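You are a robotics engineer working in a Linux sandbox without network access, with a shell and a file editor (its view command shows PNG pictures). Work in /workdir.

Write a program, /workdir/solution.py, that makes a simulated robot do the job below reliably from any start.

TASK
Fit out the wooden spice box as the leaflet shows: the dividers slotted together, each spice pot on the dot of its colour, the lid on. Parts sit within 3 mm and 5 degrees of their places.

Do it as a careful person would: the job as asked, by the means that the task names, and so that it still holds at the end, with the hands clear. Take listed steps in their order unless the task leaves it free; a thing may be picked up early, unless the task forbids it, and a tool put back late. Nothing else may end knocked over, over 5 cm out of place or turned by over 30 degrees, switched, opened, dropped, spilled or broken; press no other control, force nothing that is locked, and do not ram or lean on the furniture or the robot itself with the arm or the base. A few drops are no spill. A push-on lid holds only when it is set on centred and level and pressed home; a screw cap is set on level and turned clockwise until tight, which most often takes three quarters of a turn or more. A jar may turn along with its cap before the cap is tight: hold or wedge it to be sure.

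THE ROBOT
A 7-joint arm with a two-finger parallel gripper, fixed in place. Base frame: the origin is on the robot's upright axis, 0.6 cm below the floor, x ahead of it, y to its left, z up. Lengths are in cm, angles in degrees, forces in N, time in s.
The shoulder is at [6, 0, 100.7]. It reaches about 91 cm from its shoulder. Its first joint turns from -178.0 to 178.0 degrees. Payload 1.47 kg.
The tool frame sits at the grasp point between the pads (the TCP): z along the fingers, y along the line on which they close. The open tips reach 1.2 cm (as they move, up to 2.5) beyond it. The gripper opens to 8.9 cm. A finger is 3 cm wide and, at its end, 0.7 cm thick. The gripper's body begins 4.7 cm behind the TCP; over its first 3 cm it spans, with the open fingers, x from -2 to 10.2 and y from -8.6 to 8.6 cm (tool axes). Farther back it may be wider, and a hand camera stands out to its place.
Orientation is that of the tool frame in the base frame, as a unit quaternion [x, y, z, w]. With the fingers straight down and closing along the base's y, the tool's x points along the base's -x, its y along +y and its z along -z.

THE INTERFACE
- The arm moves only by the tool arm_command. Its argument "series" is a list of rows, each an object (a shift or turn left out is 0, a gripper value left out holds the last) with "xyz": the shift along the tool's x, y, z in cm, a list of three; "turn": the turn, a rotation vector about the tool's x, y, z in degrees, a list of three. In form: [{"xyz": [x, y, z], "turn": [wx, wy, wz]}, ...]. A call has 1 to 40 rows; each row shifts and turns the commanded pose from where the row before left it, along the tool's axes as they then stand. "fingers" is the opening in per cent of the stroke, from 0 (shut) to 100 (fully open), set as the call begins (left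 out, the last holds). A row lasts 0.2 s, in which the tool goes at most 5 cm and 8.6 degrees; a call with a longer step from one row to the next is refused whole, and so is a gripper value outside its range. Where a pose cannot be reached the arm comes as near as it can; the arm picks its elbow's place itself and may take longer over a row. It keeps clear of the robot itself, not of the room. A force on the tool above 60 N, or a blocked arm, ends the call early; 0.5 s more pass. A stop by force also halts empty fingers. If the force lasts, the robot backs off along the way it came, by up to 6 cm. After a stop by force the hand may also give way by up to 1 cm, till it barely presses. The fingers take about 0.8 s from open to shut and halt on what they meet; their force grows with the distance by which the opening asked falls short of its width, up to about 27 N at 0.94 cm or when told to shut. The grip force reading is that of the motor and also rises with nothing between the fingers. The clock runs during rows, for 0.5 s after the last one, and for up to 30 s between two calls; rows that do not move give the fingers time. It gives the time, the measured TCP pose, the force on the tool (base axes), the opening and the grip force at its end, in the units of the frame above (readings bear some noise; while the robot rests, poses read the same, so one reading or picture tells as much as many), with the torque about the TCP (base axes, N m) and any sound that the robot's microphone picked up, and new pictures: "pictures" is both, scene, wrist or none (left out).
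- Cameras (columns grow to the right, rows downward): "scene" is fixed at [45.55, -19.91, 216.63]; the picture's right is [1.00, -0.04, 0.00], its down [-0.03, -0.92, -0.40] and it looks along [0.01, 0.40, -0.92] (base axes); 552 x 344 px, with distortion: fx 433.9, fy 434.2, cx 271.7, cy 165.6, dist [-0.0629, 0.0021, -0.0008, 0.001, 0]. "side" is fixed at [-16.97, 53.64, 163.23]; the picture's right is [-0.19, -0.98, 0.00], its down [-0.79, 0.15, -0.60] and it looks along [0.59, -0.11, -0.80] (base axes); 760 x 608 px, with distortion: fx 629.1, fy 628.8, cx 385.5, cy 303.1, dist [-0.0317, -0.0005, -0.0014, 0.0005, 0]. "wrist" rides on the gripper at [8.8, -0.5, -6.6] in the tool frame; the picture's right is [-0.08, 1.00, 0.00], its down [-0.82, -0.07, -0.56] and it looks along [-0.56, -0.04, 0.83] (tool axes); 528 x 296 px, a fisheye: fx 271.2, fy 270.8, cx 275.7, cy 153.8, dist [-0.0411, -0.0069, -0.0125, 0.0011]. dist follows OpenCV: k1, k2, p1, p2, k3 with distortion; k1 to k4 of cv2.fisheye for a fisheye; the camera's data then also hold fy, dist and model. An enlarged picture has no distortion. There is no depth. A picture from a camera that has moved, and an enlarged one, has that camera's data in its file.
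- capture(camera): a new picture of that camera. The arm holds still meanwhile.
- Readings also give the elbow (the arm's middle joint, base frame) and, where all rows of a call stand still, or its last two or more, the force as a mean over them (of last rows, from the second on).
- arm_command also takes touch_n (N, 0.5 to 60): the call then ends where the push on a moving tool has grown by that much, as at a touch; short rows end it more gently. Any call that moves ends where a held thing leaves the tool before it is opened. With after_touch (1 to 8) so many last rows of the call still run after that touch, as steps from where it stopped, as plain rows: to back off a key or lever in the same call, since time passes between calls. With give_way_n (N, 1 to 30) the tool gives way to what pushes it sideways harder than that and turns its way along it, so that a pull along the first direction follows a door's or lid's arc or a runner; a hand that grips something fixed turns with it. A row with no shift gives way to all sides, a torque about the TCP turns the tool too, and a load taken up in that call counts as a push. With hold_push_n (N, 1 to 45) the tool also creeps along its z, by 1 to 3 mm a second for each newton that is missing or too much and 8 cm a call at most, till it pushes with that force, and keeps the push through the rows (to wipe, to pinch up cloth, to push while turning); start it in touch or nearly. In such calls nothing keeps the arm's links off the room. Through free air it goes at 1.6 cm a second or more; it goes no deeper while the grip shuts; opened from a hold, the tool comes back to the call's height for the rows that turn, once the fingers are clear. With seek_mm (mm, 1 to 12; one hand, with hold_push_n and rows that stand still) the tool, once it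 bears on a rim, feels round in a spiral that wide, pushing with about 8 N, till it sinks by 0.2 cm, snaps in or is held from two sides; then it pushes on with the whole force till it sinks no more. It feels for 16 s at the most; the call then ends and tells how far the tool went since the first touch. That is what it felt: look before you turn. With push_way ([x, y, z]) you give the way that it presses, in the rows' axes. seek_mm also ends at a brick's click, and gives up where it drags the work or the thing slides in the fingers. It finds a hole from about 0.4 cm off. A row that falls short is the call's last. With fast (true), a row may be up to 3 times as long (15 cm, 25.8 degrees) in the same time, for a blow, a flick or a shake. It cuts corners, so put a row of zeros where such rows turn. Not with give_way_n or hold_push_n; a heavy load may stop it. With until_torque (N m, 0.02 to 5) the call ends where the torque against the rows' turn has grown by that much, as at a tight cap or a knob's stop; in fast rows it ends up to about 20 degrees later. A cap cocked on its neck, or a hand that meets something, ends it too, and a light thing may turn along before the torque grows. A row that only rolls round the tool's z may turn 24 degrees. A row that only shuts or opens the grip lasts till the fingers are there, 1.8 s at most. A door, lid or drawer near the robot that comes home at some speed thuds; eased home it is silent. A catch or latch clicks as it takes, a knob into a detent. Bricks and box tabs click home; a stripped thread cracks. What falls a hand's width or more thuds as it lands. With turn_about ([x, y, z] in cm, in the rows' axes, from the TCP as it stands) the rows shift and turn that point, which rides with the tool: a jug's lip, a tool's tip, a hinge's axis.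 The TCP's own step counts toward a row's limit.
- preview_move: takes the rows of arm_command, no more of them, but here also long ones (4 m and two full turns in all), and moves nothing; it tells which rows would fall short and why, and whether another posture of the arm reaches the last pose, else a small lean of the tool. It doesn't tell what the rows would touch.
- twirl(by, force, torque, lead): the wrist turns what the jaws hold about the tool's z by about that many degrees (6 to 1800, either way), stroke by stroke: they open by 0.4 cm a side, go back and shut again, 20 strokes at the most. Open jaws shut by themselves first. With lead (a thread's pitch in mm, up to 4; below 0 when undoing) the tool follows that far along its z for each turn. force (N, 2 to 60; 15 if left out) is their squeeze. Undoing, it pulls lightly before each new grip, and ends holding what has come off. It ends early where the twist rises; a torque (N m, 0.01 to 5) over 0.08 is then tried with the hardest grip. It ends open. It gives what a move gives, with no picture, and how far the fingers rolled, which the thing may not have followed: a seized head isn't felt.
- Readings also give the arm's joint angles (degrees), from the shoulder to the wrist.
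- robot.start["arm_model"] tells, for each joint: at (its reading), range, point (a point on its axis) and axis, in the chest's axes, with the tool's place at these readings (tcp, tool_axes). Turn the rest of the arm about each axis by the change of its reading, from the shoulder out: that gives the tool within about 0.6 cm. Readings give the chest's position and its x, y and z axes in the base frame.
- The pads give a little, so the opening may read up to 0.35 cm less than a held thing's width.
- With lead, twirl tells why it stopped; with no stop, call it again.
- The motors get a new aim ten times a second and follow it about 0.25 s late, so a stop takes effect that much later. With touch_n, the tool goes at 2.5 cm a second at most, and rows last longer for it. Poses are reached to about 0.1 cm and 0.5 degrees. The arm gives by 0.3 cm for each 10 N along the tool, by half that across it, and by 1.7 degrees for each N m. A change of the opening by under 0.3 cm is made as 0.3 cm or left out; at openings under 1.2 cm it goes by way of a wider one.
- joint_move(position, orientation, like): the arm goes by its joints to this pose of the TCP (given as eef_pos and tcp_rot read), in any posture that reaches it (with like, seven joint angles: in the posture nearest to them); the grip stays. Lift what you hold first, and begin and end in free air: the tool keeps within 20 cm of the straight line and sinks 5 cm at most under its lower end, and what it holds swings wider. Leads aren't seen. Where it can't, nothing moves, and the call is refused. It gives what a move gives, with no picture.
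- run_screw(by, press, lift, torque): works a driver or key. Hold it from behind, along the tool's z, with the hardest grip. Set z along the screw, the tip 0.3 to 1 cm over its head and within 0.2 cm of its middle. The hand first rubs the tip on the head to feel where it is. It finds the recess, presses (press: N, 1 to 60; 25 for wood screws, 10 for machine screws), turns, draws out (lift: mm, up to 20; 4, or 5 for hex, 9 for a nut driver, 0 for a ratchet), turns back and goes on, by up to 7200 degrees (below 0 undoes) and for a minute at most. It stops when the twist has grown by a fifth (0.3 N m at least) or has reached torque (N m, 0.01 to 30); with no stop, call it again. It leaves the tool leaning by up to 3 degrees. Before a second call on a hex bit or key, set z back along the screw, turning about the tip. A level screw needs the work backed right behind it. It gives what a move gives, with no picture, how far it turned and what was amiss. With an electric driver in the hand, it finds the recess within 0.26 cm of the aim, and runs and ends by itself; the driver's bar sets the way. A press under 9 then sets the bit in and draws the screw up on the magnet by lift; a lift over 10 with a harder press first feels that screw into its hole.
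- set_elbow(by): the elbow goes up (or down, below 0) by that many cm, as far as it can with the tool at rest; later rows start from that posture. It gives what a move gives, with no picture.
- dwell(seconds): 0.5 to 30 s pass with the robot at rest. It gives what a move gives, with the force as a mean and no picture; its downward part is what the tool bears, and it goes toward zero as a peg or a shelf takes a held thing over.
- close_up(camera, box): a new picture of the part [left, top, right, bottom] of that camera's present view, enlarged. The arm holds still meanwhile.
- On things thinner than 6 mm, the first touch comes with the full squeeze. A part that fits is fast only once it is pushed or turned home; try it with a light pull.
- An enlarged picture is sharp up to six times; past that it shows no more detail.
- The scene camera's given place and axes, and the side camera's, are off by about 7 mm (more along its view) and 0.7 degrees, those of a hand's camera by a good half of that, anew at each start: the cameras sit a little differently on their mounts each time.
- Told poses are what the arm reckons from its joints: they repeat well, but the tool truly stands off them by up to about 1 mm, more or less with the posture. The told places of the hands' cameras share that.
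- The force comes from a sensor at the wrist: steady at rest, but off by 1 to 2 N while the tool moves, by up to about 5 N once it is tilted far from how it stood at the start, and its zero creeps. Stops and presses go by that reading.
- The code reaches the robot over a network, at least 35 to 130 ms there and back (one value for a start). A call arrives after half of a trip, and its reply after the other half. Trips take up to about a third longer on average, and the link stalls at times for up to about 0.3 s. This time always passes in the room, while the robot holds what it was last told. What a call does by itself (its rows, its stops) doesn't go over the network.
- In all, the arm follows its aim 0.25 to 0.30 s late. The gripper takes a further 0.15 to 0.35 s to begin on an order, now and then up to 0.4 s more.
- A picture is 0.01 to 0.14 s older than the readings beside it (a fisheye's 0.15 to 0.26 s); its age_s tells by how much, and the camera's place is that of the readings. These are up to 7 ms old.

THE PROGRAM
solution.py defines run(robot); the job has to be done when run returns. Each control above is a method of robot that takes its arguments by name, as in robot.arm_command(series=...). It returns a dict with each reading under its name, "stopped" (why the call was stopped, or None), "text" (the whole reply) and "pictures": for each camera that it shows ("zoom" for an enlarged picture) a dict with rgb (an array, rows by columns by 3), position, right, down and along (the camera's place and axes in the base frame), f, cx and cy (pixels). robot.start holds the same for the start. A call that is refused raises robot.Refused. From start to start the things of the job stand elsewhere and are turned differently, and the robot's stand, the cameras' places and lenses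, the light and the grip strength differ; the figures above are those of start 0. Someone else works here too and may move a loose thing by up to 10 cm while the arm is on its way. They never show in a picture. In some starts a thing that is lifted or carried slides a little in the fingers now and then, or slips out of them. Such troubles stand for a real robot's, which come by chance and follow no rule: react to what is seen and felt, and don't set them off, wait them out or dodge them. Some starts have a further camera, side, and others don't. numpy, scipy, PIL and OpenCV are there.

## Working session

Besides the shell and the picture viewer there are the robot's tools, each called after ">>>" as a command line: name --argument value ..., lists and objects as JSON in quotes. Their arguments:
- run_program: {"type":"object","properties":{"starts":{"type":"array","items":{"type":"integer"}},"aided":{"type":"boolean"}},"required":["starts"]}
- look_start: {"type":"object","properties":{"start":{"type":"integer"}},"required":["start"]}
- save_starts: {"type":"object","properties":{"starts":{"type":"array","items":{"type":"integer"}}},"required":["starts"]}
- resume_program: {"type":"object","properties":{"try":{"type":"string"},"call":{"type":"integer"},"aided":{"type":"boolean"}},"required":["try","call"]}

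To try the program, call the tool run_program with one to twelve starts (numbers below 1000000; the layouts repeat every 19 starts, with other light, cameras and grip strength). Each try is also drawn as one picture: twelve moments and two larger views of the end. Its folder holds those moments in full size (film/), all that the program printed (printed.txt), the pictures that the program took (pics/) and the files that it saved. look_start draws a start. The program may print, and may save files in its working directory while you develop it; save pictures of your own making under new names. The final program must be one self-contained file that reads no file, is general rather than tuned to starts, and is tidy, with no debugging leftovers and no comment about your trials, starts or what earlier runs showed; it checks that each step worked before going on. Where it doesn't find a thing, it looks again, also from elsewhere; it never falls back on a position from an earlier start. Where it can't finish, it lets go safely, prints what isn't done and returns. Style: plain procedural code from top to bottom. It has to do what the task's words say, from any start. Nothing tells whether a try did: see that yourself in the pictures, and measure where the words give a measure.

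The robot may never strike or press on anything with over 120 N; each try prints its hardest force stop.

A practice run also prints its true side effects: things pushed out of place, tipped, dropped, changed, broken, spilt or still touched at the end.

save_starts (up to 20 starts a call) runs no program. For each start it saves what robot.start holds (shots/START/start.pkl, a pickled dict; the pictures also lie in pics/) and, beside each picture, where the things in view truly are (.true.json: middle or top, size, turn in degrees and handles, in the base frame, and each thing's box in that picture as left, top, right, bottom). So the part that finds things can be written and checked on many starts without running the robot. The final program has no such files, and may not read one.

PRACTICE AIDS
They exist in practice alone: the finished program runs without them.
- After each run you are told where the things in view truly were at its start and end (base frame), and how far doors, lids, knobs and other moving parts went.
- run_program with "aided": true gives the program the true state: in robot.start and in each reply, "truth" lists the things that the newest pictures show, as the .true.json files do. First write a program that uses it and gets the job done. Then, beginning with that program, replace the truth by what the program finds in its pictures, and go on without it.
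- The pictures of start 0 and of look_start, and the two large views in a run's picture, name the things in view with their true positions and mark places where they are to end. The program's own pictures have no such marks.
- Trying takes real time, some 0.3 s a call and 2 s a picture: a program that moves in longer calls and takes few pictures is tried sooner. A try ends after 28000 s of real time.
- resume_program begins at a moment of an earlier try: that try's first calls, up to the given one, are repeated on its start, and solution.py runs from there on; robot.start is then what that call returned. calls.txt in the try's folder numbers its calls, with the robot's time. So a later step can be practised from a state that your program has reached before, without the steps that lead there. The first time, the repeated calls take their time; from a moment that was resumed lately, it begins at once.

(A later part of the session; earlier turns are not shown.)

```bash
cd /workdir && cat src/30_box.py src/40_parts.py
```

```text
# ---------------------------------------------------------------- the box

def solids_of(part, frame):
    return [moved(frame, solid) for solid in part.solids]


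def dot_edges(view, box, solids=()):
    edges = np.vstack([circle_edge(dot_of(colour), DOT_RADIUS, 32, np.subtract(COLOURS["floor"], rgb))
                       for colour, rgb in SPICES.items()])
    wall = block((WALL_IN - 0.2, WALL_OUT), (-WALL_OUT, WALL_OUT), (0, WALL_TOP))
    walls = [moved(box @ side, wall) for side in four_sides()]
    return edges[in_sight(view, moved(box, edges[:, 0]), [*solids, *walls])]


def wall_edges(view, box, solids):
    """The outline of the wooden walls against the floor and against the surroundings."""
    edges = []
    for side in four_sides():
        eye = moved(inv(box @ side), place(view.camera))
        inner = (WALL_IN, 0 if eye[0] < WALL_IN else WALL_TOP)
        outer = max([(WALL_OUT, WALL_TOP), (BOX_HALF, LEDGE_TOP), (BOX_HALF, -FLOOR)],
                    key=lambda corner: (corner[0] - eye[0]) / (eye[2] - corner[1]))
        cells = np.add.outer((-PITCH, 0, PITCH), np.linspace(-1.8, 1.8, 5)).ravel()
        for (x, z), ys, sign in ((inner, cells, -1), (outer, np.linspace(-9.5, 9.5, 20), 1)):
            edges.append(edge(moved(side, block([x], ys, [z])), sign * side[:3, 0], 0.3 * side[:3, 1], COOLER))
    edges = np.vstack(edges)
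    return edges[in_sight(view, moved(box, edges[:, 0]), solids)]


def box_pattern(fitted):
    """The box from above, with some parts in it."""
    x, y = grid(WALL_OUT, WALL_OUT, 2)
    pattern = np.where((np.maximum(abs(x), abs(y)) < WALL_IN)[..., None], COLOURS["floor"], COLOURS["wood"])
    for colour, rgb in SPICES.items():
        pattern[np.hypot(x - dot_of(colour)[0], y - dot_of(colour)[1]) < DOT_RADIUS] = rgb
    for part in fitted:
        local = moved(inv(part.seat), np.dstack([x, y, 0 * x]))
        distance = abs(local[..., 1]) if part.kind == "divider" else norm(local[..., :2], axis=-1)
        pattern[distance < part.width / 2] = {**SPICES, **COLOURS}[part.colour]
    return tinted(cv2.GaussianBlur(np.float32(pattern), (0, 0), 0.8))


def spot_empty_box(view):
    """Looks for the nine dots anywhere in a picture, at any height at which a table may be."""
    eye, along = place(view.camera), view.camera[:3, 2]
    matches = []
    for height in (66, 72, 78, 84):
        distance = (eye[2] - height) / max(-along[2], 0.5)
        matches += search(view, np.r_[(eye + along * distance)[:2], height], min(75, 0.6 * distance),
                          range(0, 360, 10), box_pattern([]), 2, tinted, method=cv2.TM_CCOEFF_NORMED)
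    score, box = max(matches, key=lambda entry: entry[0])
    box, (share,) = fit([view], box, dot_edges, (9, 9, 15, 0, 0, 15), (1.2, 0.9, 0.6, 0.5))
    return box if score > 0.4 and share > 0.6 else None


def find_box(job):
    """Finds the box with the fixed cameras or the hand's, moving the arm aside in between."""
    start = job.robot.start["pictures"]
    heading = outward(job, place(job.tool))
    high = max(job.tool[2, 3], job.shoulder[2] + 14)
    rise_to(job, high)
    for swing in (0, 45, -45, -90, 90):
        goal = hand(moved(level(job.shoulder, heading + swing), (36, 0, high - job.shoulder[2])), heading + swing, 40)
        try:
            note(job, job.robot.joint_move(position=place(goal).tolist(), like=posture(job, goal).tolist(),
                                           orientation=Rotation.from_matrix(goal[:3, :3]).as_quat().tolist()))
        except job.robot.Refused:
            continue
        set_fingers(job, OPEN)
        for camera in sorted(start):
            height, width = start[camera]["rgb"].shape[:2]
            box = spot_empty_box(look(job, 45) if camera == "wrist" else close_up(job, camera, (0, 0, width, height)))
            if box is not None:
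                job.box, job.table = box, box[2, 3] - FLOOR
                if calibrate(job):
                    return True
                rise_to(job, high)
    return False


def calibrate(job):
    """Works out the box's pose and how the hand camera truly sits, from the dots seen from several sides."""
    sightings = []
    for distance, turn, lean in ((36, 0, 15), (28, -80, 0), (30, -60, 30), (21, 0, 0), (30, 60, 30), (28, 80, 0)):
        view = look_at(job, place(job.box), distance, turn, lean)
        if view is None:
            continue
        box, (share,) = fit([view], job.box, dot_edges, (3, 3, 3, 2, 2, 5), (1.2, 0.6, 0.3, 0.2))
        if share < 0.8:
            box, sightings = spot_empty_box(view), []
            if box is None:
                return False
            box, (share,) = fit([view], box, dot_edges, (3, 3, 3, 2, 2, 5))
        job.box, job.table = level(place(box), yaw_of(box)), box[2, 3] - FLOOR
        sightings.append((view, box))
    if len(sightings) < 4:
        return False
    dots = np.array([dot_of(colour) for colour in SPICES])

    def misses(values):
        error, box = pose(values[:3], values[3:6]), job.box @ level(values[6:9], values[9])
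        return np.concatenate([values[:6] / 2] + [
            (pixels(view, moved(view.camera @ inv(view.camera @ error) @ box, dots))
             - pixels(view, moved(seen, dots))).ravel() for view, seen in sightings])

    result = least_squares(misses, np.zeros(10), loss="soft_l1")
    if result.fun.std() > 1.5:
        return False
    job.camera_error = job.camera_error @ pose(result.x[:3], result.x[3:6])
    job.box = job.box @ level(result.x[6:9], result.x[9])
    job.table = job.box[2, 3] - FLOOR
    learn_colours(job, sightings)
    print("cal", result.x, result.fun.std(), place(job.box), yaw_of(job.box))  # DEV
    return True


def learn_colours(job, sightings):
    """Takes the spices' colours from the dots, and the other colours as this light and camera tint them."""
    seen = {colour: np.median([colours_at(view, moved(box, dot_of(colour) + ring(12))) for view, box in sightings],
                              axis=(0, 1)) for colour in SPICES}
    cast = np.sum(list(seen.values()), axis=0) / np.sum(list(SPICES.values()), axis=0)
    job.colours = {**seen, **{colour: cast * rgb for colour, rgb in COLOURS.items()}}


# ---------------------------------------------------------------- seeing the parts

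def unlike(job, rgb, colour):
    """How far colours in a picture are from a named colour as this camera shows it."""
    return norm(tinted(rgb) - tinted(job.colours[colour]), axis=-1)


def divider_edges(part, eye):
    """The long edges of a divider's top, and the outline of its ends."""
    xs = np.linspace(-9.0, 9.0, 46)
    xs = xs[abs(abs(xs) - PITCH / 2) > 0.7]
    inward = np.negative(COOLER if part.colour == "pale" else (0, 1, 0.5))
    edges = []
    for sign in (-1, 1):
        edges.append(edge(block(xs, [sign * DIVIDER_THICK / 2], [0]), (0, sign, 0), (0.2, 0, 0)))
        x, z = max([(DIVIDER_HALF - 0.4, 0), (DIVIDER_HALF, -0.4), (DIVIDER_HALF, 0.4 - DIVIDER_HIGH)],
                   key=lambda corner: (corner[0] - sign * eye[0]) / (eye[2] - corner[1]))
        edges.append(edge(block([sign * x], np.linspace(-0.18, 0.18, 7), [z]), (-sign, 0, 0), (0, 0.05, 0), inward))
    return edges


def rim_edge(top, count):
    """The outside of a pot's rim, which stands out against the dark inside of the box."""
    return circle_edge(top, POT_RADIUS + 0.03, count, (-1, -1, -1))


def part_edges(view, part, frame, hidden=()):
    """The edges of a part's top that are in sight."""
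    eye = moved(inv(frame), place(view.camera))
    if part.kind == "pot":
        edges = [circle_edge((0, 0, 0), POT_MOUTH, 72, (1, 1, 1))]
        if norm(place(frame) - place(view.tool)) < 3:  # in the hand, over the box
            edges.append(rim_edge((0, 0, 0), 72))
    elif part.kind == "lid":
        edges = [edge(moved(side, block([x], np.linspace(-8.5, 8.5, 24), [0])), sign * side[:3, 0], 0.35 * side[:3, 1])
                 for side in four_sides() for x, sign in ((LID_WINDOW, -1), (BOX_HALF, 1))]
        knob = circle_edge(UP * (KNOB_HIGH - 0.5), KNOB_RADIUS, 48) * np.c_[[1, -1, 1, 1]]
        edges.append(knob[knob[:, 1] @ eye > 0])
    else:
        edges = divider_edges(part, eye)
    edges = np.vstack(edges)
    return edges[in_sight(view, moved(frame, edges[:, 0]), hidden)]


def box_edges(job, view, box, hidden=()):
    """The edges of the box and of the pots in it that are in sight."""
    solids = [*hidden, *(solid for part in job.fitted for solid in solids_of(part, box @ part.seat))]
    edges = [dot_edges(view, box, solids), wall_edges(view, box, solids)]
    for part in job.fitted:
        if part.kind == "pot":
            rim = rim_edge(place(part.sits), 24)
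            edges.append(rim[in_sight(view, moved(box, rim[:, 0]), hidden)])
    return np.vstack(edges)


def track_box(job, view, hidden=()):
    """Brings the box's pose up to date from a picture; False if it is not where it was."""
    box, (share,) = fit([view], job.box, lambda view, box: box_edges(job, view, box, hidden), (0.2, 0.2, 0, 0, 0, 0.5))
    print("  box", share, place(inv(job.box) @ box), wrap(yaw_of(box) - yaw_of(job.box)))  # DEV
    if share > 0.45:
        job.box = box
    return share > 0.45


def find_box_again(job):
    """Looks for the box round the place where it was."""
    print("EVENT refind")  # DEV
    for turn in (0, 70, -70):
        view = look_at(job, place(job.box), 38, turn, 22)
        if view is None:
            continue
        (_, top), = search(view, moved(job.box, UP * 2.5), 14, yaw_of(job.box) + np.arange(-44, 45, 2),
                           box_pattern(job.fitted), 2, tinted, method=cv2.TM_CCOEFF_NORMED)
        box, (share,) = fit([view], raised(top, -2.5), lambda view, box: box_edges(job, view, box),
                            (1, 1, 0, 0, 0, 4), (0.9, 0.6, 0.3, 0.2))
        if share > 0.5:
            job.box = box
            return True
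    return False


def watch_box(job, part):
    """Takes a picture of the whole box, following it if it has been moved; False if it can't be found."""
    for attempt in range(3):
        view = look_at(job, place(job.box), 36, lean=20)
        if view and track_box(job, view, solids_of(part, job.box @ part.seat)):
            job.overview = view
            return True
        if not find_box_again(job):
            break
    return False


def measure(views, part, guess, freedom, least=0.45):
    """The exact pose of a part near a guess, or None if the pictures show less than a share of its edges there."""
    best, best_score = None, least
    nudges = np.diag(freedom)[np.array(freedom) > (0.2, 0.2, 0.2, 2, 2, 2)]
    for nudge in [np.zeros(6), *nudges, *-nudges, *2 * nudges, *-2 * nudges]:
        start = guess @ pose(nudge[:3], nudge[3:])
        frame, shares = fit(views, start, lambda view, frame: part_edges(view, part, frame), freedom, FINE)
        score = shares.min() - 0.02 * (norm(place(frame) - place(guess)) / max(*freedom[:3], 0.25)) ** 2
        if score > best_score:
            best, best_score = frame, score + 0.02
        if best_score > 0.8:
            break
    print("  see", part.name, best_score - .02, *(() if best is None else (place(inv(guess) @ best), turn_of(inv(guess) @ best))))  # DEV
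    return best


def spot_rings(view, middle, reach, radius):
    """Level rings within reach of a point and as high as it, the clearest first."""
    image, points = plan(view, level(middle), reach + radius + 0.5, 8)
    slopes = np.stack(np.gradient(cv2.GaussianBlur(shade(image), (0, 0), 0.6), axis=(1, 0)), axis=-1)
    votes = 0
    for spoke in ring(32)[:16, :2]:
        across, along = (norm(slopes @ way, axis=-1) for way in (spoke, spoke[::-1] * (1, -1)))
        vote = maximum_filter((across - along) / (across + along + 0.04), 2)
        for sign in (-8, 8):
            votes += np.roll(vote, np.int32(np.round(sign * radius * spoke)), axis=(1, 0)) / 32
    peaks = (votes == maximum_filter(votes, 25)) & (votes > 0.52) & (norm(points - middle, axis=-1) < reach)
    peaks &= in_sight(view, points)
    return [level(point) for point in points[peaks][np.argsort(-votes[peaks])]]


def is_mouth(view, frame):
    """Whether a picture shows a pot's mouth at a pose: unlike the bare base, it has a dark groove round the spice."""
    points = ring(96)[:, None] * np.arange(1.2, POT_RADIUS + 0.16, 0.07)[:, None]
    spokes = shade(colours_at(view, moved(frame, points))).reshape(24, 4, -1, 3).mean(axis=(1, 3))
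    banks = np.minimum(np.maximum.accumulate(spokes, axis=1), np.maximum.accumulate(spokes[:, ::-1], axis=1)[:, ::-1])
    print("  groove", np.median((banks - spokes)[:, :-4].max(axis=1)))  # DEV
    return np.median((banks - spokes)[:, :-4].max(axis=1)) > 0.11


def hue(rgb):
    """Colours on a scale on which the camera's white balance matters little."""
    softened = np.log(rgb + 8 + 0.8 * np.mean(rgb, axis=-1, keepdims=True))
    return softened @ [[1, -0.3, 0.05], [-1, -0.3, 0.05], [0, 0.6, 0.05]]


def spot_pots(job, view, colour, middle, reach):
    """Upright pots of one colour. The nine colours are shared out among the pots in sight; the others are noted."""
    pots = spot_rings(view, middle, reach, POT_MOUTH + 0.03)
    spice = np.vstack([ring(12) * 0.6, ring(12) * 1.2]) - UP * 0.3
    hues = [hue(np.median(colours_at(view, moved(pot, spice)), axis=0)) for pot in pots]
    gaps = np.reshape([norm(seen - hue(job.colours[name])) for seen in hues for name in SPICES], (-1, len(SPICES)))
    shared = dict(zip(*linear_sum_assignment(np.minimum(gaps, 0.3) ** 2)))
    wanted = list(SPICES).index(colour)
    print("  pots", len(hues), [round(float(gaps[k]), 2) for k in shared.items()])  # DEV
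    picked = [index for index in np.argsort(gaps[:, wanted])
              if shared.get(index, wanted) == wanted and gaps[index, wanted] < 0.2]
    job.pots = [pot for index, pot in enumerate(pots) if index not in picked]
    return [pots[index] for index in picked]


def stripes(job, rgb, colour):
    """How well the spots of a plan, five to the cm, look like the top of a divider that runs along its rows."""
    shades = shade(rgb)
    contrast = np.min([norm(shades - np.roll(shades, step, axis=0), axis=2) for step in (-3, 3)], axis=0)
    return contrast / (contrast + 0.1) / (1 + (unlike(job, rgb, colour) / 0.25) ** 4)


def spot_dividers(job, view, colour, middle, reach):
    """Upright dividers of one colour: narrow stripes of that colour and of the right length."""
    x, _ = grid(DIVIDER_HALF + 3, 0, 5)
    pattern = np.where(abs(x) < DIVIDER_HALF, 1, -1) / np.sum(abs(x) < DIVIDER_HALF)
    matches = search(view, middle, reach, np.arange(0, 180, 1.5), pattern, 5, lambda rgb: stripes(job, rgb, colour), 3)
    print("  dividers", [round(float(score), 2) for score, _ in matches])  # DEV
    return [frame for score, frame in matches if score > 0.55]


def refine_divider(job, views, colour, frame):
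    """Takes a divider's line from the last of some pictures, which is from straight above, and its ends from all."""
    (_, frame), = search(views[-1], place(frame), 1.4, yaw_of(frame) + np.arange(-6, 6.1, 0.5), np.ones((1, 75)), 5,
                         lambda rgb: stripes(job, rgb, colour))
    x, y = grid(24, 0.6, 5)
    points = moved(frame, np.dstack([x, y, 0 * x]))
    votes = sum((stripes(job, colours_at(view, points), colour)[3] - 0.4) * in_sight(view, points[3]) for view in views)
    return frame @ pose((x[3, np.convolve(votes, np.ones(int(10 * DIVIDER_HALF) + 1), "same").argmax()], 0, 0))


def spot_lids(job, view, middle, reach):
    """Rings of the knob's size, brass where they don't glare, with a square frame round them."""
    def outlines(rgb):
        sizes = norm(np.gradient(shade(rgb), axis=(1, 0)), axis=-1)
        return np.dstack((sizes - sizes[::-1]) / (sizes.sum(axis=0) + 0.05))

    x, y = grid(BOX_HALF + 1, BOX_HALF + 1, 4)
    sides = sum((abs(abs(x) - half) < 0.25) & (abs(y) < half) for half in (LID_WINDOW, BOX_HALF))
    pattern = np.dstack([sides, sides.T]) / sides.sum() / 2
    brass, spots = hue(job.colours["brass"]), np.vstack([ring(12) * radius for radius in (0.6, 1.0, 1.3)])
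    matches = [search(view, place(knob) - UP * KNOB_HIGH, 0.5, np.arange(0, 90, 1.5), pattern, 4, outlines)[0]
               for knob in spot_rings(view, middle + UP * KNOB_HIGH, reach, KNOB_RADIUS - 0.07)
               if norm(hue(colours_at(view, moved(knob, spots))) - brass, axis=1).min() < 0.2]
    return [frame for score, frame in matches if score > 0.25]


def same_spot(part, frame, other):
    """Whether two poses are too close to be those of two parts."""
    return norm(place(inv(other) @ frame) / ((6, 1, 1) if part.kind == "divider" else 1)) < 1.8


def is_fitted(job, part, frame):
    """Whether a pose is that of a like part which is in its seat already."""
    return tilt_of(frame) < 30 and any(same_spot(part, frame, job.box @ other.seat)
                                       for other in job.fitted if other.kind == part.kind)


def spot(job, view, part, middle, reach=24):
    """Where a picture seems to show a part standing within reach of a point."""
    floor = np.r_[middle[:2], job.table]
    if part.kind == "pot":
        frames = spot_pots(job, view, part.colour, floor + UP * (TRAY_FLOOR + POT_HIGH), reach)
    elif part.kind == "lid":
        frames = spot_lids(job, view, floor + UP * LID_HIGH, reach)
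    else:
        frames = spot_dividers(job, view, part.colour, floor + UP * (REST_FLOOR + DIVIDER_HIGH), reach)
    return [frame for frame in frames if not is_fitted(job, part, frame)]
```

```bash
cd /workdir && cat src/45_fallen.py src/50_handle.py
```

```text
# ---------------------------------------------------------------- seeing a part that has fallen

def marks_of(part):
    """Marks on a part: what is seen there, the place from the part's middle, the way along an edge,
    the normals of the faces that meet there, and the mark's weight when both of them are in sight."""
    x, y, z = np.eye(3)
    top = part.high / 2 * z
    marks = []
    if part.kind == "pot":
        spokes = ring(16)
        for before, spoke, after in zip(np.roll(spokes, 1, axis=0), spokes, np.roll(spokes, -1, axis=0)):
            rim, way = POT_RADIUS * spoke, np.cross(z, spoke)
            marks += [(EDGE, 0.98 * rim + top, way, z, spoke, 1), (EDGE, rim - top, way, -z, spoke, 0.7),
                      (PAINT, rim / 2 + top, x, z, z, 0.6), (METAL, rim / 2 - top, x, -z, -z, 0.4)]
            for along in (-1.5, -0.5, 0.5, 1.5):
                marks += [(EDGE, rim + along * z, z, before + spoke, spoke + after, 0.2)]
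            marks += [(METAL, rim + along * z, x, spoke, spoke, 0.4) for along in (-1.4, 1.4)]
    elif part.kind == "lid":
        for out, along in product(ring(4), (-8, -4, 0, 4, 8)):
            way = np.cross(z, out)
            marks += [(EDGE, BOX_HALF * out + along * way + top, way, z, out, 1),
                      (EDGE, LID_WINDOW * out + along * way + top, way, z, z, 1),
                      (EDGE, BOX_HALF * out + along * way - top, way, -z, out, 0)]
        knob = top + (KNOB_HIGH - 0.5) * z
        for spoke in ring(10):
            marks += [(EDGE, knob + KNOB_RADIUS * spoke, np.cross(z, spoke), z, spoke, 0),
                      (PAINT, knob + 0.6 * spoke, x, z, z, 1)]
    else:
        notch = (0.4, 1.1) if part.colour == "pale" else (-0.4, -1.1)
        for face, sign in product((y, -y), (1, -1)):
            middle = DIVIDER_THICK / 2 * face
            for along in (-8.7, -6.9, -5, -1.7, 0, 1.7, 5, 6.9, 8.7):
                marks += [(EDGE, middle + along * x + sign * top, x, face, sign * z, 0.8),
                          (PAINT, middle + along * x + sign * z, x, face, face, 0.6),
                          (PAINT, along * x + sign * top, x, sign * z, sign * z, 0.2)]
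            marks += [(EDGE, middle + sign * DIVIDER_HALF * x + up * z, z, face, sign * x, 0.4)
                      for up in (-0.8, 0, 0.8)]
            marks += [(EDGE, middle + (sign * PITCH / 2 + side) * x + up * z, z, face, face, 0.7)
                      for side, up in product((-0.36, 0.36), notch)]
    return [np.float32(column) for column in zip(*marks)]


def evidence(job, view, part, hidden):
    """Maps of a picture's edges, of the part's colour and of bare metal: a coarse and a fine set."""
    slopes = np.stack(np.gradient(cv2.GaussianBlur(shade(view.rgb), (0, 0), 1), axis=(1, 0)), axis=-1)
    sizes = [norm(slopes @ way[:2], axis=-1) for way in ring(24)]
    maps = [np.maximum(sizes[index + 6] - 1.5 * sizes[index], 0) / (sizes[index + 6] + 0.04) for index in range(12)]
    gaps = [norm(hue(view.rgb) - hue(job.colours[colour]), axis=-1) for colour in (part.colour, "white")]
    maps = np.float32(np.dstack(maps + [1 / (1 + (gap / 0.12) ** 4) for gap in gaps]))
    sets = []
    for layers in (cv2.blur(cv2.dilate(maps, np.ones((5, 5))), (7, 7)), cv2.GaussianBlur(maps, (0, 0), 0.8)):
        layers = layers - cv2.blur(layers, (81, 81))
        sets.append(layers * clear_of(view, hidden)[..., None])
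    return sets


def likeness(views, maps, marks, frames):
    """How well each of many poses agrees with the pictures."""
    kinds, *vectors, weights = marks
    total = np.zeros(len(frames))
    for view, layers in zip(views, maps):
        local = np.float32(inv(view.camera) @ frames).transpose(1, 0, 2)[:3]
        points, ways, first, second = (local[..., :3] @ column.T for column in vectors)
        points += local[..., 3:]
        first, second = (np.sum(points * normals, axis=0) < 0 for normals in (first, second))
        rays = points[:2] / points[2]
        direction = np.rint(np.arctan2(*(ways[:2] - rays * ways[2])[::-1]) * (12 / np.pi)).astype(int) % 12
        columns, rows = (np.clip(ray * view.f + middle + 0.5, 0, size - 1).astype(int)
                         for ray, middle, size in zip(rays, view.middle, layers.shape[1::-1]))
        found = layers[rows, columns, np.where(kinds == EDGE, direction, kinds.astype(int))]
        total += np.sum(found * np.where(first & second, weights, first ^ second), axis=1)
    return total / len(views)


def poses(places, turns):
    frames = np.tile(np.eye(4), (len(places), 1, 1))
    frames[:, :3, :3], frames[:, :3, 3] = turns.as_matrix(), places
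    return frames


def ways_to_lie(job, part, where, count):
    """Random poses in which a part may have come to rest round a point."""
    chance = job.chance
    roll = np.where(chance.random(count) < 0.3, chance.uniform(-180, 180, count), chance.choice([-90, 0, 90], count))
    spread, heights, pitch = {"pot": (9, 2.3 + chance.exponential(1, count), 0),
                              "divider": (5, chance.uniform(0.3, 5.6, count), 7),
                              "lid": (3, chance.uniform(1.7, 7, count), 6)}[part.kind]
    if part.kind == "lid":
        roll = chance.normal(0, pitch, count)
    turns = Rotation.from_euler("ZYX", np.c_[chance.uniform(0, 360, count), chance.normal(0, pitch, count), roll], True)
    return poses(np.c_[chance.normal(where[:2], spread, (count, 2)), job.table + heights], turns)


def changes_since(job, part):
    """Takes again the pictures from before a part was taken, as maps: 1 where something is new, -1 where not."""
    changes = []
    for old in part.pictures:
        if travel(job, old.tool):
            new = look(job)
            spots = np.dstack(np.meshgrid(*map(np.arange, old.rgb.shape[1::-1])))
            points = moved(old.camera, 37 * np.dstack([(spots - old.middle) / old.f, np.ones(spots.shape[:2])]))
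            gap = norm(cv2.GaussianBlur(shade(colours_at(new, points)) - shade(old.rgb), (0, 0), 2), axis=-1)
            gap = cv2.blur(np.minimum(gap / 0.08, 2) - 1, (9, 9)) * clear_of(old, [*part.stood, *new.fingers])
            changes.append(SimpleNamespace(**{**vars(old), "rgb": np.dstack([gap] * 3)}))
    return changes


def novelty(changes, marks, frames):
    """How far each of many poses lies where something is new, from -1 to 1."""
    points = 0.7 * marks[1][::len(marks[1]) // 13] @ frames[:, :3, :3].transpose(0, 2, 1) + frames[:, None, :3, 3]
    return np.clip(sum(colours_at(change, points)[..., 0].mean(axis=1) for change in changes), -1, 1)


def shaken(job, part, frame, size, rate):
    """Improves a pose by trying small changes, and the part turned over; gives the score and the pose."""
    for _ in range(3):
        shakes = job.chance.normal(0, size, (100, 6)) * (job.chance.random((100, 6)) < 0.5) * part.shake
        shakes[:2] = 0
        shakes[1, 3] = 0 if part.kind == "lid" else 180
        batch = frame @ poses(shakes[:, :3], Rotation.from_rotvec(shakes[:, 3:], degrees=True))
        scores = rate(batch)
        frame = batch[scores.argmax()]
    return scores.max(), frame


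def spot_fallen(job, views, changes, part, where):
    """Scores and poses at which some pictures show a part, however it lies; the best come first."""
    def rate(frames, maps, marks):
        return likeness(views, maps, marks, frames) + 5 * novelty(changes, marks, frames) * len(marks[0]) / count

    hidden = []
    if part.kind == "pot":
        hidden += [moved(pot, drum(POT_RADIUS + 0.25, -0.4, 0)) for pot in job.pots if is_mouth(views[0], pot)]
        hidden.append(moved(job.box, dot_of(part.colour) + drum(DOT_RADIUS + 0.2, 0, 0)))
    coarse, fine = zip(*(evidence(job, view, part, hidden) for view in views))
    marks, to_top = marks_of(part), pose(UP * part.high / 2)
    count = len(marks[0])
    chosen = job.chance.permutation(count)[:55]
    frames = []
    for _ in range(250):
        batch = ways_to_lie(job, part, where, 2000)
        batch = batch[np.argsort(-rate(batch, coarse, [column[chosen] for column in marks]))[:100]]
        frames += list(batch[np.argsort(-rate(batch, coarse, marks))[:2]])
    for size, maps, kept in ((0.5, coarse, 120), (0.3, coarse, 60), (0.2, fine, 30), (0.1, fine, 15), (0.05, fine, 8)):
        found = [shaken(job, part, frame, size, lambda batch: rate(batch, maps, marks)) for frame in frames]
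        scores, frames = [], []
        for score, frame in sorted(found, key=lambda entry: -entry[0]):
            known = any(norm((frame - other)[:3, 2:] * (2, 1)) < 0.7 for other in frames)
            crowded = sum(same_spot(part, frame, other) for other in frames) >= kept // 5
            if len(frames) < kept and not (known or crowded or is_fitted(job, part, frame @ to_top)):
                scores.append(score)
                frames.append(frame)
    paints = likeness(views, fine, [column[marks[0] == PAINT] for column in marks], np.array(frames))
    print("  fallen", *[f"{s:.1f}/{p:.1f}/{n:.1f}t{tilt_of(f):.0f}" for s, p, n, f in zip(scores, paints, novelty(changes, marks, np.array(frames)) + 0 * paints, frames)][:4])  # DEV
    return [(score, frame @ to_top) for score, paint, frame in zip(scores, paints, frames)
            if score > part.plain and (paint > 0.8 or part.kind == "pot" and tilt_of(frame) > 50)]


def unlike_spice(job, views, part, frame):
    """How far the end of a lying pot is from the colour that its spice has in the shade; some of it may be hidden."""
    spots = moved(frame, np.vstack([ring(8) * 0.8, ring(16) * 1.6]) - UP * 0.3)
    shaded = shade(np.outer(np.geomspace(0.2, 0.6, 9), job.colours[part.colour]))
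    gaps = []
    for view in views:
        eye = moved(inv(frame), place(view.camera))
        if eye[2] > 0.15 * norm(eye):
            seen = shade(colours_at(view, spots)[in_sight(view, spots)])
            gaps += list(norm(seen[:, None] - shaded, axis=2).min(axis=1))
    return np.percentile(gaps, 15) if gaps else 0.2


def right_way_round(job, views, part, frame):
    """Settles which end of a fallen part is its top, where the two look alike.

    A divider doesn't land on its head. A lying pot is judged by the colours of its ends and by how it was laid down.
    The white pot, if it stands on one end, is looked at from near by.
    """
    ways = sorted((frame, frame @ pose(-UP * part.high, (180, 0, 0))), key=tilt_of)
    if tilt_of(ways[0]) > 55:
        if part.kind != "pot":
            return frame
        return min(ways, key=lambda way: unlike_spice(job, views, part, way) - 0.08 * way[:3, 2] @ part.laid)
    view = look_at(job, place(ways[0]), 22) if part.colour == "white" else None
    if view:
        return ways[0] if is_mouth(view, ways[0]) else ways[1]
    return ways[0] if part.kind == "divider" else frame


# ---------------------------------------------------------------- taking a part

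def prism_of(part, frame):
    """A standing part as an obstacle: the pose of its top, its half sizes and the radius of its corners."""
    return frame, {"divider": (DIVIDER_HALF, DIVIDER_THICK / 2, 0), "pot": (0, 0, POT_RADIUS),
                   "lid": (BOX_HALF, BOX_HALF, 0)}[part.kind]


def obstacles_known(job):
    prisms = [prism_of(part, job.box @ part.seat) for part in job.fitted]
    prisms += [(pot, (0, 0, POT_RADIUS)) for pot in job.pots]
    for side, (outer, top) in product(four_sides(), ((WALL_OUT, WALL_TOP), (BOX_HALF, LEDGE_TOP))):
        prisms.append((job.box @ side @ pose(((WALL_IN + outer) / 2, 0, top)), ((outer - WALL_IN) / 2, outer, 0)))
    return prisms


def room_at(points, prisms):
    """The least gap, up to 1 cm, between some points and some obstacles."""
    gaps = [1.0]
    for frame, sizes in prisms:
        local = (points - frame[:3, 3]) @ frame[:3, :3]
        beyond = np.abs(local[:, :2]) - sizes[:2]
        aside = norm(np.maximum(beyond, 0), axis=1) + np.minimum(beyond.max(axis=1), 0) - sizes[2]
        gaps.append(np.maximum(aside, local[:, 2]).min())
    return min(gaps)


def room_for_hand(job, goal, opening, prisms):
    """The least gap between the hand at a pose and the table or some obstacles."""
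    fingers = [(x, sign * (opening / 2 + out), tip_reach(opening) - back)
               for x in (-1.5, -0.5, 0.5, 1.5) for sign in (-1, 1) for back, out in FINGER_OUTLINE]
    body = moved(goal, np.vstack([block((-2, 2), np.linspace(-7, 7, 6), [-4.7]), block((6, 10.2), (-3, 0, 3), [-4.7]),
                                  block([-4.5], (-3, 0, 3), (-9, -13, -17))]))
    return min(room_at(np.vstack([moved(goal, fingers), body]), prisms), body[:, 2].min() - job.table - 1.6)


def grip_pose(part, frame, yaw, lean):
    """Where the hand holds a part to seat it: the finger tips stay above the dividers and walls of the box."""
    facing = frame @ level((0, 0, 0), yaw - yaw_of(frame))
    if part.kind == "pot":
        return facing @ hand((0, 0, -1.05), 0, lean) @ pose((0, 0, -tip_reach(part.width) - 0.02 * lean))
    if part.kind == "lid":
        return facing @ hand((0, 0, KNOB_HIGH - 0.7), 0, lean) @ pose((0, 0, -1.3))
    return facing @ hand((1.0, 0, -0.8), 0, lean) @ pose((0, 0, -1.4))


def in_hand(part, frame, grip):
    """A part's pose in the hand. A pot is round, so its frame is turned to face the camera."""
    held = inv(grip) @ frame
    if part.kind == "pot":
        held = held @ level((0, 0, 0), bearing(held[0, :2]))
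    held[1, 3] -= moved(held, -UP * part.high / 2)[1]
    return held


def seats_for(job, part, held, spare):
    """The ways round that a held part can be seated within the arm's reach."""
    seats = [part.seat @ level((0, 0, 0), turn) for turn in part.turns]
    return [seat for seat in seats
            if all(in_reach(job, raised(job.box @ seat @ inv(held), up), spare) for up in (0, part.entry))]


def choose_grip(job, part, frame):
    """The hand's best pose on a standing part, or None if it is out of reach."""
    heading, prisms = outward(job, place(frame)), obstacles_known(job)
    yaws = [yaw_of(frame), yaw_of(frame) + 180] if part.kind == "divider" else heading + np.arange(-130, 131, 10)
    choices = []
    for yaw, spare in product(yaws, (1.2, 0.4)):
        for lean in range(21 if part.kind == "lid" else 0, 66, 3):
            grip = grip_pose(part, frame, yaw, lean)
            if (all(in_reach(job, raised(grip, up), spare) for up in (0, 7))
                    and seats_for(job, part, in_hand(part, frame, grip), spare)):
                cost = abs(wrap(yaw - heading)) + 6 * lean - 200 * spare
                if part.kind == "pot":
                    towards_box = abs(wrap(yaw - bearing(place(job.box) - place(frame))))
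                    cost += 1.5 * towards_box - 500 * room_for_hand(job, grip, part.opening + 0.4, prisms)
                choices.append((cost, yaw, lean))
                break
    return grip_pose(part, frame, *min(choices)[1:]) if choices else None


def approach(job, part, view, frame):
    """Brings the open fingers over a part, looking again on the way; gives the part's pose and the grip, or None."""
    turning, least = (0, 0.25) if part.kind == "pot" else (2, 0.45)
    frame = measure([view], part, frame, (0.3, 0.3, 0, 0, 0, turning), least)
    grip = None if frame is None else choose_grip(job, part, frame)
    if grip is None:
        return None
    set_fingers(job, part.opening)
    for height in (next(up for up in (14, 12, 10, 7) if in_reach(job, raised(grip, up), 0.4)), HOVER):
        if not travel(job, raised(grip, height)):
            return None
        views = [view, look(job)]
        seen = refine_divider(job, views, part.colour, frame) if part.kind == "divider" and height > HOVER else frame
        seen = measure(views, part, seen, (0.2, 0.2, 0.25, 0, 0, turning), least)
        if seen is None or part.kind == "pot" and not is_mouth(views[-1], seen):
            return None
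        frame, grip = seen, seen @ inv(frame) @ grip
    return frame, grip


def holds(job):
    return job.holding is not None and abs(job.readings["width"] - job.holding) < 0.35


def way_out(grip):
    """The steepest way up that leads along the pads."""
    way = UP - grip[:3, 1] * grip[2, 1]
    return way / norm(way)


def let_go(job, opening=None):
    set_fingers(job, opening or job.holding + 0.7)
    job.holding = None
    shift_by(job, way_out(job.tool) * HOVER, 0.8)


def lift(job, part, held):
    """Lifts a gripped part to the height at which it is carried; gives its pose in the hand, or None."""
    if holds(job):
        shift_by(job, UP * 2, 0.5)
        lowest = np.vstack(solids_of(part, job.tool @ held))[:, 2].min()
        rise_to(job, job.tool[2, 3] + (job.box @ part.seat)[2, 3] - part.high + part.entry - lowest)
    return held if holds(job) else None


def pick_up(job, part, frame, grip, width):
    """Takes a part from under the open fingers; gives its pose in the hand, or None."""
    opening, way = job.readings["width"], way_out(grip)
    job.left_at, job.taken_at = place(frame), grip
    if glide(job, pose(way * HOVER) @ grip):
        shift_by(job, -way * HOVER, LEAST_SHIFT, touch_n=3.5)
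    print("  reach", norm(place(job.tool) - place(grip)))  # DEV
    job.shut_on = norm(place(job.tool) - place(grip)) < 0.7
    if job.shut_on:
        set_fingers(job, SHUT)
        job.holding = width
        print("  grip", job.readings["width"], place(in_hand(part, frame, job.tool)), 180 - tilt_of(grip), job.readings["force"])  # DEV
    held = lift(job, part, in_hand(part, frame, job.tool))
    if held is None:
        print("EVENT missed", part.name)  # DEV
        let_go(job, opening)
    return held


def drag(job, goal, shift, push):
    """Sets the shut finger tips on a part and draws it along the table."""
    print("EVENT drag", shift)  # DEV
    set_fingers(job, SHUT)
    if travel(job, raised(goal, HOVER)) and not feel_down(job, goal[2, 3] - 0.7, 3):
        follow(job, [job.aim] * 4 + [pose(shift * index / 12) @ job.aim for index in range(1, 13)],
               hold_push_n=push, push_way=(-job.aim[2, :3]).tolist())
    shift_by(job, UP * HOVER, 0.8)


def draw_nearer(job, frame):
    """Draws the lid towards the robot by its near side, for when its knob is out of reach."""
    facing = level(place(frame), outward(job, place(frame)))

    def touching(lean):
        return facing @ hand((1.3 - LID_WINDOW, 0, 0), 0, lean) @ pose((0, 0, -tip_reach(SHUT)))

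    lean = least_lean(job, lambda lean: [raised(touching(lean), up) for up in (0, 12)])
    if lean is not None:
        drag(job, touching(lean), -4.5 * facing[:3, 0], 5)
    job.left_at = place(frame)


def take_standing(job, part, middle):
    """Looks for a part that stands near a point and takes it; gives whether it was there, and its pose in the hand."""
    view = look_at(job, middle, 37)
    for frame in spot(job, view, part, middle) if view else []:
        if part.kind == "lid" and choose_grip(job, part, frame) is None:
            draw_nearer(job, frame)
            return True, None
        found = approach(job, part, view, frame)
        if found:
            job.sources[part.kind].append(found[0])
            part.stood, part.pictures = solids_of(part, found[0]), [view, job.overview]
            return True, pick_up(job, part, *found, part.width)
    rise_to(job, job.table + 30)
    return False, None


# ---------------------------------------------------------------- seating a part

def choose_seat(job, part, held):
    """Of the ways round that a part may sit, the one that suits the arm best."""
    def cost(seat):
        goal = job.box @ seat @ inv(held)
        return abs(wrap(yaw_of(goal) - yaw_of(job.tool))) + abs(wrap(yaw_of(goal) - outward(job, place(goal))))

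    return min(seats_for(job, part, held, 1.0) or seats_for(job, part, held, 0) or [part.seat], key=cost)


def look_in_hand(job, part, held, freedom):
    """Measures a held part and the box in one picture; gives the pose in the hand and whether the box was there."""
    view = look(job, 45 if part.kind == "lid" else 32)
    frame = measure([view], part, view.tool @ held, freedom)
    if frame is None:
        print("EVENT unseen in hand")  # DEV
        frame = view.tool @ held
    return inv(view.tool) @ frame, track_box(job, view, solids_of(part, frame))


def line_up(job, part, seat, held):
    """Steers a held part over its seat by eye; gives its pose in the hand, or None if it or the box is gone."""
    freedom = {"divider": (0, 0.1, 0, 0, 0, 0.5), "pot": (0.4, 0.1, 0.3, 0, 0, 0), "lid": (0.3, 0.3, 0.2, 1, 1, 2)}
    if part.kind == "divider":  # its end shows clearly against the floor, but not against the wall
        if not glide(job, raised(job.box @ seat, part.entry + 0.3) @ inv(held) @ pose((-4, 0, 0)), 2.5):
            return None
        held, _ = look_in_hand(job, part, held, (0.5, 0.1, 0, 0, 0, 0.5))
    for attempt in range(8):
        if not glide(job, raised(job.box @ seat, part.entry) @ inv(held), 2.5) or not holds(job):
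            return None
        held, box_seen = look_in_hand(job, part, held, freedom[part.kind])
        off = np.vstack(solids_of(part, job.tool @ held)) - np.vstack(solids_of(part, job.box @ seat))
        print("  off", norm(off[:, :2], axis=1).max(), place(inv(job.box @ seat) @ job.tool @ held), turn_of(inv(job.box @ seat) @ job.tool @ held))  # DEV
        if not box_seen:
            if not find_box_again(job) or not travel(job, raised(job.box @ seat, part.entry) @ inv(held)):
                return None
        elif norm(off[:, :2], axis=1).max() < part.play * (1 + attempt / 4):
            return held
    return None


def rub_in(job):
    """Moves a part that has caught on an edge round in small circles, under a light push."""
    circles = [pose(radius * spoke) @ job.aim for radius in (0.2, 0.3) for spoke in ring(12)]
    follow(job, [job.aim] * 4 + circles + [job.aim] * 3, hold_push_n=3, push_way=(-job.aim[2, :3]).tolist())


def put_in(job, part, held):
    """Carries a part to its seat and lets it go there; False if it did not go in."""
    seat = choose_seat(job, part, held)
    for attempt in range(3):
        lined_up = line_up(job, part, seat, held) if holds(job) else None
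        job.left_at = place(job.tool)
        if lined_up is None:
            continue
        held = lined_up
        home = (job.box @ seat @ inv(held))[2, 3]
        feel_down(job, home - 0.2, 3.5)
        print("  down", job.tool[2, 3] - home, job.readings["force"], job.readings["wrist_torque"])  # DEV
        if job.tool[2, 3] > home + part.engaged and holds(job):
            rub_in(job)
            feel_down(job, min(home, job.tool[2, 3]) - LEAST_SHIFT, 3.5)
            print("EVENT rubbed", part.name, job.tool[2, 3] - home)  # DEV
        if job.tool[2, 3] < home + part.engaged:
            let_go(job)
            return True
        rise_to(job, home + part.entry)
    return False


def press_home(job, part):
    """Presses on the middle of a seated part with the shut fingers; tells whether it is down."""
    top = moved(job.box @ part.seat, UP * (KNOB_HIGH if part.kind == "lid" else 0))
    goal = hand(top + UP * tip_reach(SHUT), yaw_of(job.tool))
    glide(job, raised(goal, 3))
    set_fingers(job, SHUT)
    if not feel_down(job, goal[2, 3] - 0.9, 3):
        follow(job, [job.aim] * 10, hold_push_n=10)
    proud = job.tool[2, 3] - goal[2, 3]
    print("  press", proud, job.readings["force"])  # DEV
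    rise_to(job, goal[2, 3] + HOVER)
    return abs(proud) < 0.4


def shows_seated(job, view, part):
    """Whether a picture of the box shows a divider or a pot in its seat."""
    seat = job.box @ part.seat
    if part.kind == "divider":
        frame = measure([view], part, seat, (0.3, 0.3, 0, 0, 0, 2))
        return frame is not None and abs(place(inv(seat) @ frame)[1]) < 0.25
    frame, (share,) = fit([view], seat, lambda view, frame: rim_edge((0, 0, 0), 72), (0.3, 0.3, 0, 0, 0, 0), FINE)
    part.sits = inv(job.box) @ frame
    print("  seated", part.name, share, norm(place(frame) - place(seat)))  # DEV
    return share > 0.65 and norm(place(frame) - place(seat)) < 0.22


def is_seated(job, part):
    """Checks a divider or a pot in the last picture of the box and, in doubt, from near by."""
    if shows_seated(job, job.overview, part):
        return True
    print("EVENT doubt", part.name)  # DEV
    seat = job.box @ part.seat
    view = look_at(job, place(seat), 24, lean=22)
    return view is not None and track_box(job, view, solids_of(part, seat)) and shows_seated(job, view, part)


def is_shut(job, lid):
    """Looks at the lid from two sides and tells whether it is down all round."""
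    seat = job.box @ lid.seat
    views = [view for view in (look_at(job, place(seat), 30, turn, 0, 38) for turn in (-70, 70)) if view]
    frame = measure(views, lid, seat, (0.3, 0.3, 0.3, 2, 2, 2)) if views else None
    return frame is not None and norm(place(inv(seat) @ frame) / (0.6, 0.6, 0.3)) < 1 and tilt_of(frame) < 1.5


def is_home(job, part):
    """Checks a part that has just been let go in its seat."""
    if part.kind == "lid":
        return is_shut(job, part) or press_home(job, part) and is_shut(job, part)
    return (part.kind == "pot" or press_home(job, part)) and watch_box(job, part) and is_seated(job, part)
```

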